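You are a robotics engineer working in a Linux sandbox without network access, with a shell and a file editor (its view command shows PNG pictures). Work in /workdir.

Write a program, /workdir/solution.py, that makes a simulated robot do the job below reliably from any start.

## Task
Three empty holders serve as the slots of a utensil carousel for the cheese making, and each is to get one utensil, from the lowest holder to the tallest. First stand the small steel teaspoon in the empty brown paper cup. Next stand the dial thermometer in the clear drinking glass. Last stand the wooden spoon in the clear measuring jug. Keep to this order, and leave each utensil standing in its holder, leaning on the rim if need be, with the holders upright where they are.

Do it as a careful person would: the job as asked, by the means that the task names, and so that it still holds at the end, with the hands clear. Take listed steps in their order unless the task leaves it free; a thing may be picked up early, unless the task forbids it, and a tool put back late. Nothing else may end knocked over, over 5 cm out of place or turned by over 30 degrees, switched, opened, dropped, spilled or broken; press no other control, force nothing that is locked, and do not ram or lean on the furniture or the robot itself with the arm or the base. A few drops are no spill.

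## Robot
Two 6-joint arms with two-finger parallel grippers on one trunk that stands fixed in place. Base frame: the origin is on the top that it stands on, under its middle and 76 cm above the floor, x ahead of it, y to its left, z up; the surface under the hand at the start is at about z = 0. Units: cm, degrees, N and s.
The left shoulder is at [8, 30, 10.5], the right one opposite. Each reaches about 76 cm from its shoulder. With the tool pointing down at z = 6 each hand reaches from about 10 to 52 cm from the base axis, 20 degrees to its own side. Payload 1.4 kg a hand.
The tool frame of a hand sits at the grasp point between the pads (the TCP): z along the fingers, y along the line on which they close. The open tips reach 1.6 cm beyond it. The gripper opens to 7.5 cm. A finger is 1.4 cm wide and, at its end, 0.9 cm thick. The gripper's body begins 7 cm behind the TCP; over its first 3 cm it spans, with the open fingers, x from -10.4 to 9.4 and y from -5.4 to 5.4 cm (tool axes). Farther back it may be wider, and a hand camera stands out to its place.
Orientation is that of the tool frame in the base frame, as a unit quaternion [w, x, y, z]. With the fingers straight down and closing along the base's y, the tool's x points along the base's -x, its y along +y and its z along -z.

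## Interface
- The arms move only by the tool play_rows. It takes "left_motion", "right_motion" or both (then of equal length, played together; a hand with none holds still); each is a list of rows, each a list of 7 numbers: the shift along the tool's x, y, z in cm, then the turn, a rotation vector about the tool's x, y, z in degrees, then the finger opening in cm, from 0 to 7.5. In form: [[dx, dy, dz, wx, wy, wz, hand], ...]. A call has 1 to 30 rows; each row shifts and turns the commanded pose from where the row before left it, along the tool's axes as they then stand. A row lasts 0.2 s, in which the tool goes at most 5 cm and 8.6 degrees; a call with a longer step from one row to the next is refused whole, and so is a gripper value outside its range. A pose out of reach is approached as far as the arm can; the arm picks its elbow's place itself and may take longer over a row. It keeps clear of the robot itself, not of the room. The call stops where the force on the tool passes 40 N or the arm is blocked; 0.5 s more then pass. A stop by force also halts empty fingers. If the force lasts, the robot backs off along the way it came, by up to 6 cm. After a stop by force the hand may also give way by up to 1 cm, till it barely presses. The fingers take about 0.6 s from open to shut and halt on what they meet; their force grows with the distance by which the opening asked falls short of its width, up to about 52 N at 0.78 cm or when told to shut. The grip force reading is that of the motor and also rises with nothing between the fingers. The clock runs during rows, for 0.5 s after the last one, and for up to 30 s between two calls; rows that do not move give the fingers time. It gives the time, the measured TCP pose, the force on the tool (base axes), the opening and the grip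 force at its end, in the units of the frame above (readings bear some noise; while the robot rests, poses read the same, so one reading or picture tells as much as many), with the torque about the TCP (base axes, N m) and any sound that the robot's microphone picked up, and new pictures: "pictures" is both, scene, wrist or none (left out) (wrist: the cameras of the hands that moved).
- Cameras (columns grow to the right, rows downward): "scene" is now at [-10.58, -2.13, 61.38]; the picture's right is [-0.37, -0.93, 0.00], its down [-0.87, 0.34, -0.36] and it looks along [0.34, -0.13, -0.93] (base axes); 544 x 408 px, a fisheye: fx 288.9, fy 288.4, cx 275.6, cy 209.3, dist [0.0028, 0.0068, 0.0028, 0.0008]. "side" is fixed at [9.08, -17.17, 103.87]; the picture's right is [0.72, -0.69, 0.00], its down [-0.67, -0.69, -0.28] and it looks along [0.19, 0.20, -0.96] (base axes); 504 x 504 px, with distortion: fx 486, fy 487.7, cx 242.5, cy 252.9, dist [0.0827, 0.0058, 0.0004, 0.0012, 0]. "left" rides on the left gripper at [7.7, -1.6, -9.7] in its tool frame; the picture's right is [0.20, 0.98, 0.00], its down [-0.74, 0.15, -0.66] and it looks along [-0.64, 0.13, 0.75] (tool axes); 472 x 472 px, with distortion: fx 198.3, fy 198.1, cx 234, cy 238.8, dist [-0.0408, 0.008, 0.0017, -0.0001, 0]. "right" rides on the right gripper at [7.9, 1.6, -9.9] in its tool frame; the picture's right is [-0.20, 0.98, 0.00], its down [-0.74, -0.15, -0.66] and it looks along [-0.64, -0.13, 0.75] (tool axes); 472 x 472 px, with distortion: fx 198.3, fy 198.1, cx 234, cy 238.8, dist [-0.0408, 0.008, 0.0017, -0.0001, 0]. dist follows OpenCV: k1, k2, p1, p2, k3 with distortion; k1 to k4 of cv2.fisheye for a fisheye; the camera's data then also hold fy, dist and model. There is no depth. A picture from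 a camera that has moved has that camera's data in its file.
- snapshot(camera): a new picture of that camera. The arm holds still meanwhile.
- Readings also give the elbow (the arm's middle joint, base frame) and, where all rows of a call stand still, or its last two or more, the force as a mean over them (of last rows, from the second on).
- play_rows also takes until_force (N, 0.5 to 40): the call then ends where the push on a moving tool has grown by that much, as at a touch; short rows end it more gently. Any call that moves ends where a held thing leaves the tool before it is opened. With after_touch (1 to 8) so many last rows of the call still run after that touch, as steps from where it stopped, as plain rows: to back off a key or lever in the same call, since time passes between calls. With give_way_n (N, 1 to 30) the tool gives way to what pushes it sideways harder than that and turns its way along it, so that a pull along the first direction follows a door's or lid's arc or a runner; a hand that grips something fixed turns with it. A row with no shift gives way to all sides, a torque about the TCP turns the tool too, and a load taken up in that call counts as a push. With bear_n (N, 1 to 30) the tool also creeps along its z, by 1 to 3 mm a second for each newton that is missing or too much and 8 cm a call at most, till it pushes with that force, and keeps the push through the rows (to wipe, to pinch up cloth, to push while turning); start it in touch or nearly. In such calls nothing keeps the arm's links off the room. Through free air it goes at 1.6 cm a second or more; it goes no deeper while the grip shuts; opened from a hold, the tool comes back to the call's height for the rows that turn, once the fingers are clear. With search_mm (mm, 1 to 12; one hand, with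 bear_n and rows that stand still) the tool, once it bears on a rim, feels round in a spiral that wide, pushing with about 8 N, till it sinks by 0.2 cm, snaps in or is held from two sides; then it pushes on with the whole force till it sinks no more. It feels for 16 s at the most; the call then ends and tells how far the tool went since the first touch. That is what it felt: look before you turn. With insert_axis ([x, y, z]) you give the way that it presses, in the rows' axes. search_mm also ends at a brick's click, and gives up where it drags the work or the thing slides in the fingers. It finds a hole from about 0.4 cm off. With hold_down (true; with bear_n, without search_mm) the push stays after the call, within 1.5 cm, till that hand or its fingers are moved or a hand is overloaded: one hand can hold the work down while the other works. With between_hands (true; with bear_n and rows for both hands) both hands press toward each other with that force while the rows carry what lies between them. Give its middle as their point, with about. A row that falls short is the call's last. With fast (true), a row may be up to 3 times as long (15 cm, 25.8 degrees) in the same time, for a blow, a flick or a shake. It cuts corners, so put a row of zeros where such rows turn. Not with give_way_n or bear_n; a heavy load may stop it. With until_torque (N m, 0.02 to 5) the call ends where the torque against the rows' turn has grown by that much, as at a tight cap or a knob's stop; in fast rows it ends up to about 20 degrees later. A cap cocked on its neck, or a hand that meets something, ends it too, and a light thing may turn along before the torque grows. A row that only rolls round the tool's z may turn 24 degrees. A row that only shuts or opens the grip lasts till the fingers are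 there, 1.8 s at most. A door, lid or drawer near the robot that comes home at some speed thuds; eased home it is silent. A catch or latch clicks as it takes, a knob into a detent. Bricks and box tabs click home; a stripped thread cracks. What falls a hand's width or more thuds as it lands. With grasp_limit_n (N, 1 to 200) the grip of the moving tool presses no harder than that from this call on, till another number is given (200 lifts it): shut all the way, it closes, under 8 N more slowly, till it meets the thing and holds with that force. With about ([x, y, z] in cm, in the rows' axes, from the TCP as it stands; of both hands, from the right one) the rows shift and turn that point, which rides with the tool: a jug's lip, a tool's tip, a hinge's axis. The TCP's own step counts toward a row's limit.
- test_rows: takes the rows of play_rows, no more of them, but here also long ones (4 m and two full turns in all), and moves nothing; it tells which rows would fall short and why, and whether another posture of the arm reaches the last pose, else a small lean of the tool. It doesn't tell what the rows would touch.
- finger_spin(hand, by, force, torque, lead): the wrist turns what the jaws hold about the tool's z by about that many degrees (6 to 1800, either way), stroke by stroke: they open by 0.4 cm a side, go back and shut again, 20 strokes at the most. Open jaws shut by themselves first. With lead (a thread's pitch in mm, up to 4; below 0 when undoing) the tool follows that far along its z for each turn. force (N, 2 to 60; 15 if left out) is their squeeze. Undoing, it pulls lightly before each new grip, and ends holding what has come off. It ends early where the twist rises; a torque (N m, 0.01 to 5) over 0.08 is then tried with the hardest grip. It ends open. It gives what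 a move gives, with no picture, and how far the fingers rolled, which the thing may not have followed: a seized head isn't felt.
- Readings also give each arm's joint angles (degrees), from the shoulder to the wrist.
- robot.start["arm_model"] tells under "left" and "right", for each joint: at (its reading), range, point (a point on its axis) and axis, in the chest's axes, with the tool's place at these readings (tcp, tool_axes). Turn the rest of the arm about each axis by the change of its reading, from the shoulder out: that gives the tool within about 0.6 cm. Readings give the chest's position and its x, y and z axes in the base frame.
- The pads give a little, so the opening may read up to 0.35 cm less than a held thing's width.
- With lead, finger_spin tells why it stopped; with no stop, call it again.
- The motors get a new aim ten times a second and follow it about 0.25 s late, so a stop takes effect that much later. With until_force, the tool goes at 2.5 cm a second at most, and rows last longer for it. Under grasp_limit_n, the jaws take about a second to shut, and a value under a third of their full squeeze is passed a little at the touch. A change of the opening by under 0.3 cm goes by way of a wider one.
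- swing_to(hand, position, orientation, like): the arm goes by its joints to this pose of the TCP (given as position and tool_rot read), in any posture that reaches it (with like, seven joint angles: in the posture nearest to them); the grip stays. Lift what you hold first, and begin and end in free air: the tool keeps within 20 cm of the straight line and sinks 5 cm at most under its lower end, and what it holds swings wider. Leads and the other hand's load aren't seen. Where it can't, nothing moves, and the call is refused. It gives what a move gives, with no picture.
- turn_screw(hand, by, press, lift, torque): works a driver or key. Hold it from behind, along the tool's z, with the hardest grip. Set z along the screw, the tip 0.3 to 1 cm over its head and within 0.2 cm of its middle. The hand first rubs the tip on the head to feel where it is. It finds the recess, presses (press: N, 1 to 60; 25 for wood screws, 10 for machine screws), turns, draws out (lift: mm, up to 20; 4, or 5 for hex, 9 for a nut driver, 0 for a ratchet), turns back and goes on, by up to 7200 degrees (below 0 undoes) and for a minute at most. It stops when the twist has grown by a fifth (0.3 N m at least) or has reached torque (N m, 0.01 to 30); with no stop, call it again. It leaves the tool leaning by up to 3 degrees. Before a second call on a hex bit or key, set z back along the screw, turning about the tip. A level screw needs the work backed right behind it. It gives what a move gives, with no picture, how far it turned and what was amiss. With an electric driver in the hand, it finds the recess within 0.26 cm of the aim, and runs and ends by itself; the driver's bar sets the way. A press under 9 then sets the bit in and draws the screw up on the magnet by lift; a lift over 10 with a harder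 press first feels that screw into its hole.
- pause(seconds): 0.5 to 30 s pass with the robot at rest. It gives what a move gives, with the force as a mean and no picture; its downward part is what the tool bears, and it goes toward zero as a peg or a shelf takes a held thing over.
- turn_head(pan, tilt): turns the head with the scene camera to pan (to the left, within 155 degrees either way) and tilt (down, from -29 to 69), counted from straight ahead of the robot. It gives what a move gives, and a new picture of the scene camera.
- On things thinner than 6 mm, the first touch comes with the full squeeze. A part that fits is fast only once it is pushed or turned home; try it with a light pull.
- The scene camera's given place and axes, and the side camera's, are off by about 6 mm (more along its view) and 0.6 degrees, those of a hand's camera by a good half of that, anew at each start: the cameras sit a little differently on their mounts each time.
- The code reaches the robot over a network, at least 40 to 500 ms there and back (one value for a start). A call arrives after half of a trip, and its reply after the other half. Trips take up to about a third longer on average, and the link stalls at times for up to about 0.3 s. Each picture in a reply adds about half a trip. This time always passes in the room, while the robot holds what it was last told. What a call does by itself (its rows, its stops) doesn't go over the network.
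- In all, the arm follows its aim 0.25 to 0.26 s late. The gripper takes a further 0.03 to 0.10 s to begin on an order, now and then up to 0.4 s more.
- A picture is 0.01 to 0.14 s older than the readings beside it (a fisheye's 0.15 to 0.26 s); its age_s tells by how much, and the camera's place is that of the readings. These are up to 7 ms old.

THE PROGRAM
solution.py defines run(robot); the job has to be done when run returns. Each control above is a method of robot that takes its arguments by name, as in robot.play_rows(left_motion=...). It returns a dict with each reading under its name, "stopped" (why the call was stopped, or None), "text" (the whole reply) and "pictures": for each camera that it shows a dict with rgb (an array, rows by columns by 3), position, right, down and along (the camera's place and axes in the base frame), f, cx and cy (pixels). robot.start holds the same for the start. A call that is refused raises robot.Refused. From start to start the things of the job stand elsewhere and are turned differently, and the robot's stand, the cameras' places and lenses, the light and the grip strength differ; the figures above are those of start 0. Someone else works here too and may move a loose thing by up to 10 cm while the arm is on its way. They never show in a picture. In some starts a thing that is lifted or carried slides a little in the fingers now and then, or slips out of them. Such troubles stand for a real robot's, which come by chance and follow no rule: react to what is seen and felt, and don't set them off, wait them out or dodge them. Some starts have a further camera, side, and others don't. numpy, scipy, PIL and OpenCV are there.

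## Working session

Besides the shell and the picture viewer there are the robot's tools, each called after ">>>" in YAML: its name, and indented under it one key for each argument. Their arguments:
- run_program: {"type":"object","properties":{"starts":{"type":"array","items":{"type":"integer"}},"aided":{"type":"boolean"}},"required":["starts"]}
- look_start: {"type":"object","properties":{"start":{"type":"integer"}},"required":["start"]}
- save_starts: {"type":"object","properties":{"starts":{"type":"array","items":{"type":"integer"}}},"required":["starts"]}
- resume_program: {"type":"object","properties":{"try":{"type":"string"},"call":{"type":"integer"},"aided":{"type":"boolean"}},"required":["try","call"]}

Start 0 reads:
clock: 0.0
left_position: [39.88, 29.75, 13.16]
left_tool_rot: [0.002, -0.002, 1.0, -0.003]
left_contact_force: [-1.4, 0.4, 0.1]
left_ft_torque: [-0.02, 0.0, 0.02]
left_grip_width: 7.47
left_grip_force: 0.1
left_joint angles: [0.2, 24.9, 0.0, 72.5, 82.3, 89.7, 0.5]
left_elbow: [18.9, 29.79, 34.29]
right_position: [39.84, -29.78, 13.09]
right_tool_rot: [0.002, 0.003, 1.0, 0.003]
right_contact_force: [0.0, -0.5, 0.6]
right_ft_torque: [0.0, 0.01, -0.01]
right_grip_width: 7.5
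right_grip_force: 0.1
right_joint angles: [0.2, 24.8, 0.0, 72.9, 82.1, 89.7, 0.5]
right_elbow: [18.8, -30.08, 34.4]
chest position: [-0.01, 0.01, 10.51]
chest axes: [[1.0, 0.0, 0.0], [0.0, 1.0, 0.0], [0.0, 0.0, 1.0]]
head pan, tilt: [-21.5, 68.7]
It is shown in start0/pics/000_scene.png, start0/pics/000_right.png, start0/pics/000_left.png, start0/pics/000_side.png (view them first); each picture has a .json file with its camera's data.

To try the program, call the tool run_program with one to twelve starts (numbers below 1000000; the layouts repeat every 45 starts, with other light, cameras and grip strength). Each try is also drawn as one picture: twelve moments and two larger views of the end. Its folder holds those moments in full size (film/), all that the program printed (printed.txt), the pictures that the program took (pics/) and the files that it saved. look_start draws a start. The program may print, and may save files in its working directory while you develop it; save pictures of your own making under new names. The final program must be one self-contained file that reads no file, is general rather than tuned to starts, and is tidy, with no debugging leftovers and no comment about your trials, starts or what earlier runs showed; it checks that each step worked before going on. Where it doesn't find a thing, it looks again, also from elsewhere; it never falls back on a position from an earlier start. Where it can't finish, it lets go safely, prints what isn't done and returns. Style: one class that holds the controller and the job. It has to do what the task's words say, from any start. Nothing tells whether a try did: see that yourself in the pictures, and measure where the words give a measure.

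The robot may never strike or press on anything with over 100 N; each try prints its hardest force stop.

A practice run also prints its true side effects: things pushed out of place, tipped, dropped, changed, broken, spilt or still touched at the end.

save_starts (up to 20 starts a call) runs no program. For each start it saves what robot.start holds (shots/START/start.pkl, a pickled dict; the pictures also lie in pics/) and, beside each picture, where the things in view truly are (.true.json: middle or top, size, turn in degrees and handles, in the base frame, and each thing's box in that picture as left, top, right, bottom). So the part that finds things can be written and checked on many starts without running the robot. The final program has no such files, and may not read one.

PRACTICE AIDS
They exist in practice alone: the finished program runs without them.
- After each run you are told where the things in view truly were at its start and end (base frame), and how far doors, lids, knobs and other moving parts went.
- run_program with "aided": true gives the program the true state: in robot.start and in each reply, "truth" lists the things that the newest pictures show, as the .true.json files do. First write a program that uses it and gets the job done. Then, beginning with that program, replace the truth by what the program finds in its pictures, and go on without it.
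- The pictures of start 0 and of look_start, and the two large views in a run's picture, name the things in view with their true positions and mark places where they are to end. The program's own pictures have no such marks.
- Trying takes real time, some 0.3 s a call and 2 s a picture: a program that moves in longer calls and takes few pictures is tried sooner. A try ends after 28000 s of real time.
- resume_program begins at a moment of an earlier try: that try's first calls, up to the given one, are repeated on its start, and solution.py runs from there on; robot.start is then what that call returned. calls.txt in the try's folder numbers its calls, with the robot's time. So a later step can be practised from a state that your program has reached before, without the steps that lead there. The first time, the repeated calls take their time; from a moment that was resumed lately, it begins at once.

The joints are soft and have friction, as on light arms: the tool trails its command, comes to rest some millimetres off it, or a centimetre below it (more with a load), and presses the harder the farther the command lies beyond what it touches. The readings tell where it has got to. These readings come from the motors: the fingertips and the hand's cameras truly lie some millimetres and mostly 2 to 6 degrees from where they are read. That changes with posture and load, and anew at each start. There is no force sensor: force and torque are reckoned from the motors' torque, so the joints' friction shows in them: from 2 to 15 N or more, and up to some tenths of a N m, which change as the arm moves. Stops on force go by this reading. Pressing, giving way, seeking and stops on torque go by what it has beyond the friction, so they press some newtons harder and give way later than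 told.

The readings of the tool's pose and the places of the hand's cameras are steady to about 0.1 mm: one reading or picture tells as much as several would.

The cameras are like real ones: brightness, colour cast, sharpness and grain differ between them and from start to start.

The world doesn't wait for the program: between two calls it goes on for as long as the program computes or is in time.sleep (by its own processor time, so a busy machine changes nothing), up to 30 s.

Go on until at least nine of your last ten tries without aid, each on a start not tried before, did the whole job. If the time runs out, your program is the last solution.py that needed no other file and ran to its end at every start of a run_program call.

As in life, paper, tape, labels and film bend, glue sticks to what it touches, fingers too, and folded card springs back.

```bash
cd /workdir; ls -laR . | head -50; cat start0/pics/*.json; nproc; free -g; python3 -c "import cv2, scipy, numpy; print(cv2.__version__, scipy.__version__, numpy.__version__)"; pip list 2>/dev/null
```

```text
.:
total 16
drwxr-xr-x  4 agent agent 4096 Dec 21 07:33 .
drwxr-xr-x 22 root  root  4096 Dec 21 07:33 ..
drwxr-xr-x  2 agent agent 4096 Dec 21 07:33 pics
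drwxr-xr-x  3 agent agent 4096 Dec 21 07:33 start0

./pics:
total 8
drwxr-xr-x 2 agent agent 4096 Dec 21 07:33 .
drwxr-xr-x 4 agent agent 4096 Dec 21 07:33 ..

./start0:
total 12
drwxr-xr-x 3 agent agent 4096 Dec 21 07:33 .
drwxr-xr-x 4 agent agent 4096 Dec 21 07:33 ..
drwxr-xr-x 2 agent agent 4096 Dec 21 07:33 pics

./start0/pics:
total 1312
drwxr-xr-x 2 agent agent   4096 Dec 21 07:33 .
drwxr-xr-x 3 agent agent   4096 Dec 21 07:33 ..
-rw-r--r-- 1 agent agent    274 Jan  1  1970 000_left.json
-rw-r--r-- 1 agent agent 272369 Jan  1  1970 000_left.png
-rw-r--r-- 1 agent agent    273 Jan  1  1970 000_right.json
-rw-r--r-- 1 agent agent 324389 Jan  1  1970 000_right.png
-rw-r--r-- 1 agent agent    272 Jan  1  1970 000_scene.json
-rw-r--r-- 1 agent agent 323640 Jan  1  1970 000_scene.png
-rw-r--r-- 1 agent agent    272 Jan  1  1970 000_side.json
-rw-r--r-- 1 agent agent 388933 Jan  1  1970 000_side.png
{"position": [32.09, 28.18, 22.86], "right": [-0.2064, 0.9784, -0.0054], "down": [0.7346, 0.1587, 0.6597], "along": [0.6463, 0.1321, -0.7515], "f": 198.3, "cx": 234.0, "cy": 238.8, "fy": 198.1, "dist": [-0.0408, 0.008, 0.0017, -0.0001, 0], "model": "radial", "age_s": 0.053}{"position": [31.96, -28.21, 22.96], "right": [0.2096, 0.9778, 0.006], "down": [0.7345, -0.1615, 0.6591], "along": [0.6455, -0.1337, -0.752], "f": 198.3, "cx": 234.0, "cy": 238.8, "fy": 198.1, "dist": [-0.0408, 0.008, 0.0017, -0.0001, 0], "model": "radial", "age_s": 0.041}{"position": [-10.58, -2.13, 61.38], "right": [-0.3662, -0.9306, 0.0], "down": [-0.8668, 0.3411, -0.3638], "along": [0.3386, -0.1332, -0.9315], "f": 288.9, "cx": 275.6, "cy": 209.3, "fy": 288.4, "dist": [0.0028, 0.0068, 0.0028, 0.0008], "model": "fisheye", "age_s": 0.179}{"position": [9.08, -17.17, 103.87], "right": [0.7202, -0.6938, 0.0],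 "down": [-0.6667, -0.6921, -0.2766], "along": [0.1919, 0.1992, -0.961], "f": 486.0, "cx": 242.5, "cy": 252.9, "fy": 487.7, "dist": [0.0827, 0.0058, 0.0004, 0.0012, 0], "model": "radial", "age_s": 0.116}2
               total        used        free      shared  buff/cache   available
Mem:               3           0           3           0           0           3
Swap:              0           0           0
4.12.0 1.16.1 2.3.5
```

View /workdir/start0/pics/000_scene.png

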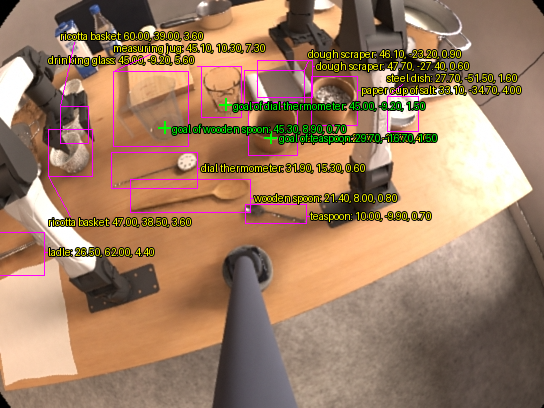

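View /workdir/start0/pics/000_right.png

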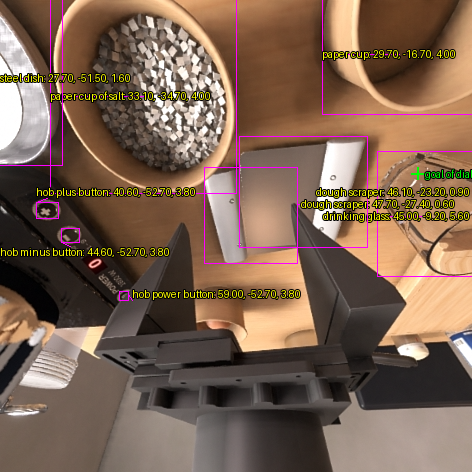

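View /workdir/start0/pics/000_left.png

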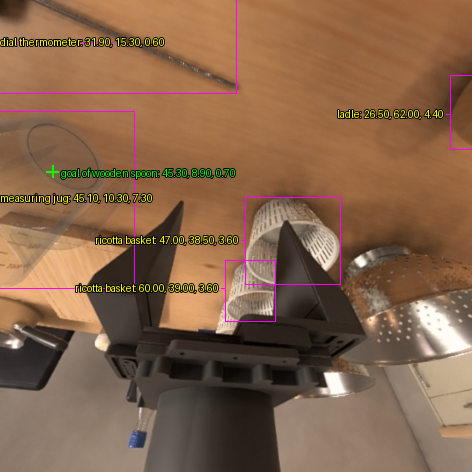

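View /workdir/start0/pics/000_side.png

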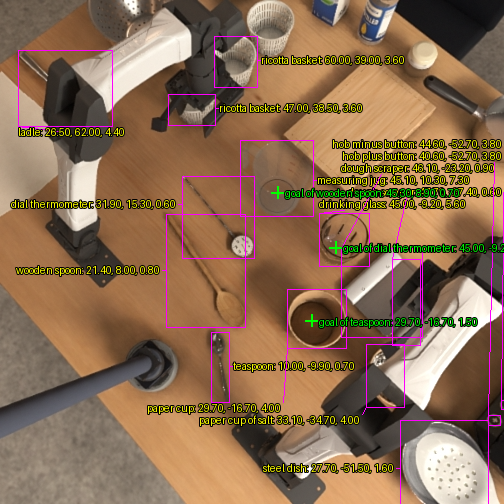

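>>> save_starts:
  starts: [0,1,2,3,4,5,6,7,8,9,10,11,12,13,14,15,16,17,18,19]

```text
shots/0: start.pkl, pics/000_scene.true.json, pics/000_right.true.json, pics/000_left.true.json, pics/000_side.true.json
shots/1: start.pkl, pics/000_scene.true.json, pics/000_right.true.json, pics/000_left.true.json, pics/000_side.true.json
shots/2: start.pkl, pics/000_scene.true.json, pics/000_right.true.json, pics/000_left.true.json, pics/000_side.true.json
shots/3: start.pkl, pics/000_scene.true.json, pics/000_right.true.json, pics/000_left.true.json, pics/000_side.true.json
shots/4: start.pkl, pics/000_scene.true.json, pics/000_right.true.json, pics/000_left.true.json, pics/000_side.true.json
shots/5: start.pkl, pics/000_scene.true.json, pics/000_right.true.json, pics/000_left.true.json, pics/000_side.true.json
shots/6: start.pkl, pics/000_scene.true.json, pics/000_right.true.json, pics/000_left.true.json, pics/000_side.true.json
shots/7: start.pkl, pics/000_scene.true.json, pics/000_right.true.json, pics/000_left.true.json, pics/000_side.true.json
shots/8: start.pkl, pics/000_scene.true.json, pics/000_right.true.json, pics/000_left.true.json, pics/000_side.true.json
shots/9: start.pkl, pics/000_scene.true.json, pics/000_right.true.json, pics/000_left.true.json, pics/000_side.true.json
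shots/10: start.pkl, pics/000_scene.true.json, pics/000_right.true.json, pics/000_left.true.json, pics/000_side.true.json
shots/11: start.pkl, pics/000_scene.true.json, pics/000_right.true.json, pics/000_left.true.json, pics/000_side.true.json
shots/12: start.pkl, pics/000_scene.true.json, pics/000_right.true.json, pics/000_left.true.json, pics/000_side.true.json
shots/13: start.pkl, pics/000_scene.true.json, pics/000_right.true.json, pics/000_left.true.json, pics/000_side.true.json
shots/14: start.pkl, pics/000_scene.true.json, pics/000_right.true.json, pics/000_left.true.json, pics/000_side.true.json
shots/15: start.pkl, pics/000_scene.true.json, pics/000_right.true.json, pics/000_left.true.json, pics/000_side.true.json
shots/16: start.pkl, pics/000_scene.true.json, pics/000_right.true.json, pics/000_left.true.json, pics/000_side.true.json
shots/17: start.pkl, pics/000_scene.true.json, pics/000_right.true.json, pics/000_left.true.json, pics/000_side.true.json
shots/18: start.pkl, pics/000_scene.true.json, pics/000_right.true.json, pics/000_left.true.json, pics/000_side.true.json
shots/19: start.pkl, pics/000_scene.true.json, pics/000_right.true.json, pics/000_left.true.json, pics/000_side.true.json
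```

```bash
cd /workdir; ls -R shots/0; cat shots/0/pics/000_scene.true.json; echo; python3 -c "
import pickle, numpy as np
d=pickle.load(open('shots/0/start.pkl','rb'))
for k,v in d.items():
    if k=='pictures':
        for c,p in v.items(): print(c,{a:(b if a!='rgb' else b.shape) for a,b in p.items()})
    else: print(k,':',v)
"
```

```text
shots/0:
pics
start.pkl

shots/0/pics:
000_left.json
000_left.png
000_left.true.json
000_right.json
000_right.png
000_right.true.json
000_scene.json
000_scene.png
000_scene.true.json
000_side.json
000_side.png
000_side.true.json
{"time_s": 0.0, "things": [{"name": "teaspoon", "centre": [10.0, -9.9, 0.7], "size": [14.0, 2.9, 1.4], "yaw": 56.0, "tilt": 0, "foot_top_z": [0.0, 1.4], "handles": [[8.9, -11.5, 0.7]], "box": [245, 204, 306, 223]}, {"name": "paper cup", "centre": [29.7, -16.7, 4.0], "size": [11.2, 11.2, 8.0], "yaw": 24.0, "tilt": 0, "foot_top_z": [0.0, 8.0], "box": [248, 102, 297, 155]}, {"name": "dial thermometer", "centre": [31.9, 15.3, 0.6], "size": [24.5, 5.0, 1.2], "yaw": 85.0, "tilt": 0, "foot_top_z": [0.0, 1.2], "box": [111, 152, 197, 188]}, {"name": "drinking glass", "centre": [45.0, -9.2, 5.6], "size": [9.6, 9.4, 11.2], "yaw": -170.0, "tilt": 0, "foot_top_z": [0.0, 11.2], "box": [201, 66, 241, 117]}, {"name": "wooden spoon", "centre": [21.4, 8.0, 0.8], "size": [29.9, 4.8, 1.6], "yaw": -100.0, "tilt": 0, "foot_top_z": [0.0, 1.6], "handles": [[22.5, 13.8, 0.6]], "box": [130, 179, 250, 212]}, {"name": "measuring jug", "centre": [45.1, 10.3, 7.3], "size": [17.3, 12.0, 14.5], "yaw": 98.0, "tilt": 0, "foot_top_z": [0.0, 14.5], "handles": [[44.0, 18.3, 8.0]], "box": [113, 71, 188, 146]}, {"name": "paper cup of salt", "centre": [33.1, -34.7, 4.0], "size": [11.2, 11.2, 8.0], "yaw": 10.0, "tilt": 0, "foot_top_z": [0.0, 8.0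], "box": [311, 76, 357, 125]}, {"name": "dough scraper", "centre": [47.7, -27.4, 0.6], "size": [13.1, 14.8, 1.9], "yaw": 90.0, "tilt": 5, "foot_top_z": [-0.9, 2.1], "box": [257, 60, 312, 97]}, {"name": "ricotta basket", "centre": [47.0, 38.5, 3.6], "size": [11.0, 11.0, 7.3], "yaw": -90.0, "tilt": 0, "foot_top_z": [0.0, 7.3], "box": [48, 129, 92, 176]}, {"name": "dough scraper", "centre": [46.1, -23.2, 0.9], "size": [13.1, 14.8, 1.9], "yaw": -93.0, "tilt": 0, "foot_top_z": [0.0, 1.9], "box": [244, 70, 304, 106]}, {"name": "ricotta basket", "centre": [60.0, 39.0, 3.6], "size": [11.0, 11.0, 7.3], "yaw": -73.0, "tilt": 0, "foot_top_z": [0.0, 7.3], "box": [60, 106, 88, 143]}, {"name": "hob plus button", "centre": [40.6, -52.7, 3.8], "handles": [[40.6, -52.6, 3.9]], "moves": "slides", "axis": [0.0, -0.71, -0.71], "now": -0.0, "shut_open": [0.0, 0.2]}, {"name": "hob minus button", "centre": [44.6, -52.7, 3.8], "handles": [[44.6, -52.6, 3.9]], "moves": "slides", "axis": [0.0, -0.71, -0.71], "now": -0.0, "shut_open": [0.0, 0.2]}, {"name": "steel dish", "centre": [27.7, -51.5, 1.6], "size": [14.8, 14.8, 3.3], "yaw": -90.0, "tilt": 0, "foot_top_z": [0.0, 3.3], "box": [387, 96, 418, 131]}, {"name": "ladle", "centre": [26.5, 62.0, 4.4], "size": [30.9, 8.2, 8.7], "yaw": -88.0, "tilt": 0, "foot_top_z": [0.0, 8.7], "handles": [[26.4, 67.6, 1.7]], "box": [-14, 232, 44, 275]}, {"name": "hob power button", "centre": [59.0, -52.7, 3.8], "handles": [[59.0, -52.6, 3.9]], "moves": "slides", "axis": [0.0, -0.71, -0.71], "now": -0.0, "shut_open": [0.0, 0.2]}]}
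stopped : None
text : clock: 0.0
left_position: [39.88, 29.75, 13.16]
left_tool_rot: [0.002, -0.002, 1.0, -0.003]
left_contact_force: [-1.4, 0.4, 0.1]
left_ft_torque: [-0.02, 0.0, 0.02]
left_grip_width: 7.47
left_grip_force: 0.1
left_joint angles: [0.2, 24.9, 0.0, 72.5, 82.3, 89.7, 0.5]
left_elbow: [18.9, 29.79, 34.29]
right_position: [39.84, -29.78, 13.09]
right_tool_rot: [0.002, 0.003, 1.0, 0.003]
right_contact_force: [0.0, -0.5, 0.6]
right_ft_torque: [0.0, 0.01, -0.01]
right_grip_width: 7.5
right_grip_force: 0.1
right_joint angles: [0.2, 24.8, 0.0, 72.9, 82.1, 89.7, 0.5]
right_elbow: [18.8, -30.08, 34.4]
chest position: [-0.01, 0.01, 10.51]
chest axes: [[1.0, 0.0, 0.0], [0.0, 1.0, 0.0], [0.0, 0.0, 1.0]]
head pan, tilt: [-21.5, 68.7]
clock : 0.0
left_position : [39.88, 29.75, 13.16]
left_tool_rot : [0.002, -0.002, 1.0, -0.003]
left_contact_force : [-1.4, 0.4, 0.1]
left_ft_torque : [-0.02, 0.0, 0.02]
left_grip_width : 7.47
left_grip_force : 0.1
left_joint angles : [0.2, 24.9, 0.0, 72.5, 82.3, 89.7, 0.5]
left_elbow : [18.9, 29.79, 34.29]
right_position : [39.84, -29.78, 13.09]
right_tool_rot : [0.002, 0.003, 1.0, 0.003]
right_contact_force : [0.0, -0.5, 0.6]
right_ft_torque : [0.0, 0.01, -0.01]
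right_grip_width : 7.5
right_grip_force : 0.1
right_joint angles : [0.2, 24.8, 0.0, 72.9, 82.1, 89.7, 0.5]
right_elbow : [18.8, -30.08, 34.4]
chest position : [-0.01, 0.01, 10.51]
chest axes : [[1.0, 0.0, 0.0], [0.0, 1.0, 0.0], [0.0, 0.0, 1.0]]
head pan, tilt : [-21.5, 68.7]
scene {'position': array([-10.58,  -2.13,  61.38]), 'right': array([-0.3662, -0.9306,  0.    ]), 'down': array([-0.8668,  0.3411, -0.3638]), 'along': array([ 0.3386, -0.1332, -0.9315]), 'f': 288.9, 'cx': 275.6, 'cy': 209.3, 'fy': 288.4, 'dist': array([0.0028, 0.0068, 0.0028, 0.0008]), 'model': 'fisheye', 'age_s': 0.179, 'rgb': (408, 544, 3)}
right {'position': array([ 31.96, -28.21,  22.96]), 'right': array([0.2096, 0.9778, 0.006 ]), 'down': array([ 0.7345, -0.1615,  0.6591]), 'along': array([ 0.6455, -0.1337, -0.752 ]), 'f': 198.3, 'cx': 234.0, 'cy': 238.8, 'fy': 198.1, 'dist': array([-0.0408,  0.008 ,  0.0017, -0.0001,  0.    ]), 'model': 'radial', 'age_s': 0.041, 'rgb': (472, 472, 3)}
left {'position': array([32.09, 28.18, 22.86]), 'right': array([-0.2064,  0.9784, -0.0054]), 'down': array([0.7346, 0.1587, 0.6597]), 'along': array([ 0.6463,  0.1321, -0.7515]), 'f': 198.3, 'cx': 234.0, 'cy': 238.8, 'fy': 198.1, 'dist': array([-0.0408,  0.008 ,  0.0017, -0.0001,  0.    ]), 'model': 'radial', 'age_s': 0.053, 'rgb': (472, 472, 3)}
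side {'position': array([  9.08, -17.17, 103.87]), 'right': array([ 0.7202, -0.6938,  0.    ]), 'down': array([-0.6667, -0.6921, -0.2766]), 'along': array([ 0.1919,  0.1992, -0.961 ]), 'f': 486.0, 'cx': 242.5, 'cy': 252.9, 'fy': 487.7, 'dist': array([0.0827, 0.0058, 0.0004, 0.0012, 0.    ]), 'model': 'radial', 'age_s': 0.116, 'rgb': (504, 504, 3)}
arm_model : {'left': {'at': [0.22, 24.91, 0.0, 72.54, 82.33, 89.71, 0.47], 'range': [[-148.0, 173.0], [-88.0, 118.0], [0.0, 0.0], [2.0, 175.0], [-88.0, 88.0], [2.0, 178.0], [-118.0, 118.0]], 'point': [[6.0, 30.0, -4.09], [8.0, 29.99, 0.0], [8.0, 29.99, 0.0], [19.12, 29.95, 23.95], [44.19, 29.85, 26.72], [48.17, 29.84, 19.33], [44.23, 29.83, 15.79]], 'axis': [[0.0, 0.0, -1.0], [0.0039, 1.0, 0.0], [0.0, 0.0, 0.0], [0.0039, 1.0, 0.0], [0.0039, 1.0, 0.0], [1.0, -0.0039, 0.0037], [-0.0037, 0.0051, 1.0]], 'slides': [False, False, False, False, False, False, False], 'tcp': [39.88, 29.75, 2.67], 'tool_axes': [[-1.0, -0.0042, -0.0037], [-0.0042, 1.0, -0.0051], [0.0037, -0.0051, -1.0]]}, 'right': {'at': [0.18, 24.79, 0.0, 72.86, 82.15, 89.74, 0.54], 'range': [[-148.0, 173.0], [-88.0, 118.0], [0.0, 0.0], [2.0, 175.0], [-88.0, 88.0], [2.0, 178.0], [-118.0, 118.0]], 'point': [[6.0, -30.0, -4.09], [8.0, -29.99, 0.0], [8.0, -29.99, 0.0], [19.07, -29.96, 23.97], [44.15, -29.88, 26.65], [48.13, -29.87, 19.27], [44.19, -29.87, 15.72]], 'axis': [[0.0, 0.0, 1.0], [-0.0031, 1.0, 0.0], [0.0, 0.0, 0.0], [-0.0031, 1.0, 0.0], [-0.0031, 1.0, 0.0], [-1.0, -0.0031, -0.0034], [0.0034, 0.0045, -1.0]], 'slides': [False, False, False, False, False, False, False], 'tcp': [39.83, -29.78, 2.61], 'tool_axes': [[-1.0, 0.0063, -0.0034], [0.0062, 1.0, 0.0045], [0.0034, 0.0045, -1.0]]}}
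```

>>> save_starts:
  starts: [20,21,22,23,24,25,26,27,28,29,30,31,32,33,34,35,36,37,38,39]

```text
shots/20: start.pkl, pics/000_scene.true.json, pics/000_right.true.json, pics/000_left.true.json, pics/000_side.true.json
shots/21: start.pkl, pics/000_scene.true.json, pics/000_right.true.json, pics/000_left.true.json, pics/000_side.true.json
shots/22: start.pkl, pics/000_scene.true.json, pics/000_right.true.json, pics/000_left.true.json, pics/000_side.true.json
shots/23: start.pkl, pics/000_scene.true.json, pics/000_right.true.json, pics/000_left.true.json, pics/000_side.true.json
shots/24: start.pkl, pics/000_scene.true.json, pics/000_right.true.json, pics/000_left.true.json, pics/000_side.true.json
shots/25: start.pkl, pics/000_scene.true.json, pics/000_right.true.json, pics/000_left.true.json, pics/000_side.true.json
shots/26: start.pkl, pics/000_scene.true.json, pics/000_right.true.json, pics/000_left.true.json, pics/000_side.true.json
shots/27: start.pkl, pics/000_scene.true.json, pics/000_right.true.json, pics/000_left.true.json, pics/000_side.true.json
shots/28: start.pkl, pics/000_scene.true.json, pics/000_right.true.json, pics/000_left.true.json, pics/000_side.true.json
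shots/29: start.pkl, pics/000_scene.true.json, pics/000_right.true.json, pics/000_left.true.json, pics/000_side.true.json
shots/30: start.pkl, pics/000_scene.true.json, pics/000_right.true.json, pics/000_left.true.json, pics/000_side.true.json
shots/31: start.pkl, pics/000_scene.true.json, pics/000_right.true.json, pics/000_left.true.json, pics/000_side.true.json
shots/32: start.pkl, pics/000_scene.true.json, pics/000_right.true.json, pics/000_left.true.json, pics/000_side.true.json
shots/33: start.pkl, pics/000_scene.true.json, pics/000_right.true.json, pics/000_left.true.json, pics/000_side.true.json
shots/34: start.pkl, pics/000_scene.true.json, pics/000_right.true.json, pics/000_left.true.json, pics/000_side.true.json
shots/35: start.pkl, pics/000_scene.true.json, pics/000_right.true.json, pics/000_left.true.json, pics/000_side.true.json
shots/36: start.pkl, pics/000_scene.true.json, pics/000_right.true.json, pics/000_left.true.json, pics/000_side.true.json
shots/37: start.pkl, pics/000_scene.true.json, pics/000_right.true.json, pics/000_left.true.json, pics/000_side.true.json
shots/38: start.pkl, pics/000_scene.true.json, pics/000_right.true.json, pics/000_left.true.json, pics/000_side.true.json
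shots/39: start.pkl, pics/000_scene.true.json, pics/000_right.true.json, pics/000_left.true.json, pics/000_side.true.json
```

>>> save_starts:
  starts: [40,41,42,43,44,45,46,47,48,49,50,51,52,53,54,55,56,57,58,59]

```text
shots/40: start.pkl, pics/000_scene.true.json, pics/000_right.true.json, pics/000_left.true.json, pics/000_side.true.json
shots/41: start.pkl, pics/000_scene.true.json, pics/000_right.true.json, pics/000_left.true.json, pics/000_side.true.json
shots/42: start.pkl, pics/000_scene.true.json, pics/000_right.true.json, pics/000_left.true.json, pics/000_side.true.json
shots/43: start.pkl, pics/000_scene.true.json, pics/000_right.true.json, pics/000_left.true.json, pics/000_side.true.json
shots/44: start.pkl, pics/000_scene.true.json, pics/000_right.true.json, pics/000_left.true.json, pics/000_side.true.json
shots/45: start.pkl, pics/000_scene.true.json, pics/000_right.true.json, pics/000_left.true.json, pics/000_side.true.json
shots/46: start.pkl, pics/000_scene.true.json, pics/000_right.true.json, pics/000_left.true.json, pics/000_side.true.json
shots/47: start.pkl, pics/000_scene.true.json, pics/000_right.true.json, pics/000_left.true.json, pics/000_side.true.json
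shots/48: start.pkl, pics/000_scene.true.json, pics/000_right.true.json, pics/000_left.true.json, pics/000_side.true.json
shots/49: start.pkl, pics/000_scene.true.json, pics/000_right.true.json, pics/000_left.true.json, pics/000_side.true.json
shots/50: start.pkl, pics/000_scene.true.json, pics/000_right.true.json, pics/000_left.true.json, pics/000_side.true.json
shots/51: start.pkl, pics/000_scene.true.json, pics/000_right.true.json, pics/000_left.true.json, pics/000_side.true.json
shots/52: start.pkl, pics/000_scene.true.json, pics/000_right.true.json, pics/000_left.true.json, pics/000_side.true.json
shots/53: start.pkl, pics/000_scene.true.json, pics/000_right.true.json, pics/000_left.true.json, pics/000_side.true.json
shots/54: start.pkl, pics/000_scene.true.json, pics/000_right.true.json, pics/000_left.true.json, pics/000_side.true.json
shots/55: start.pkl, pics/000_scene.true.json, pics/000_right.true.json, pics/000_left.true.json, pics/000_side.true.json
shots/56: start.pkl, pics/000_scene.true.json, pics/000_right.true.json, pics/000_left.true.json, pics/000_side.true.json
shots/57: start.pkl, pics/000_scene.true.json, pics/000_right.true.json, pics/000_left.true.json, pics/000_side.true.json
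shots/58: start.pkl, pics/000_scene.true.json, pics/000_right.true.json, pics/000_left.true.json, pics/000_side.true.json
shots/59: start.pkl, pics/000_scene.true.json, pics/000_right.true.json, pics/000_left.true.json, pics/000_side.true.json
```

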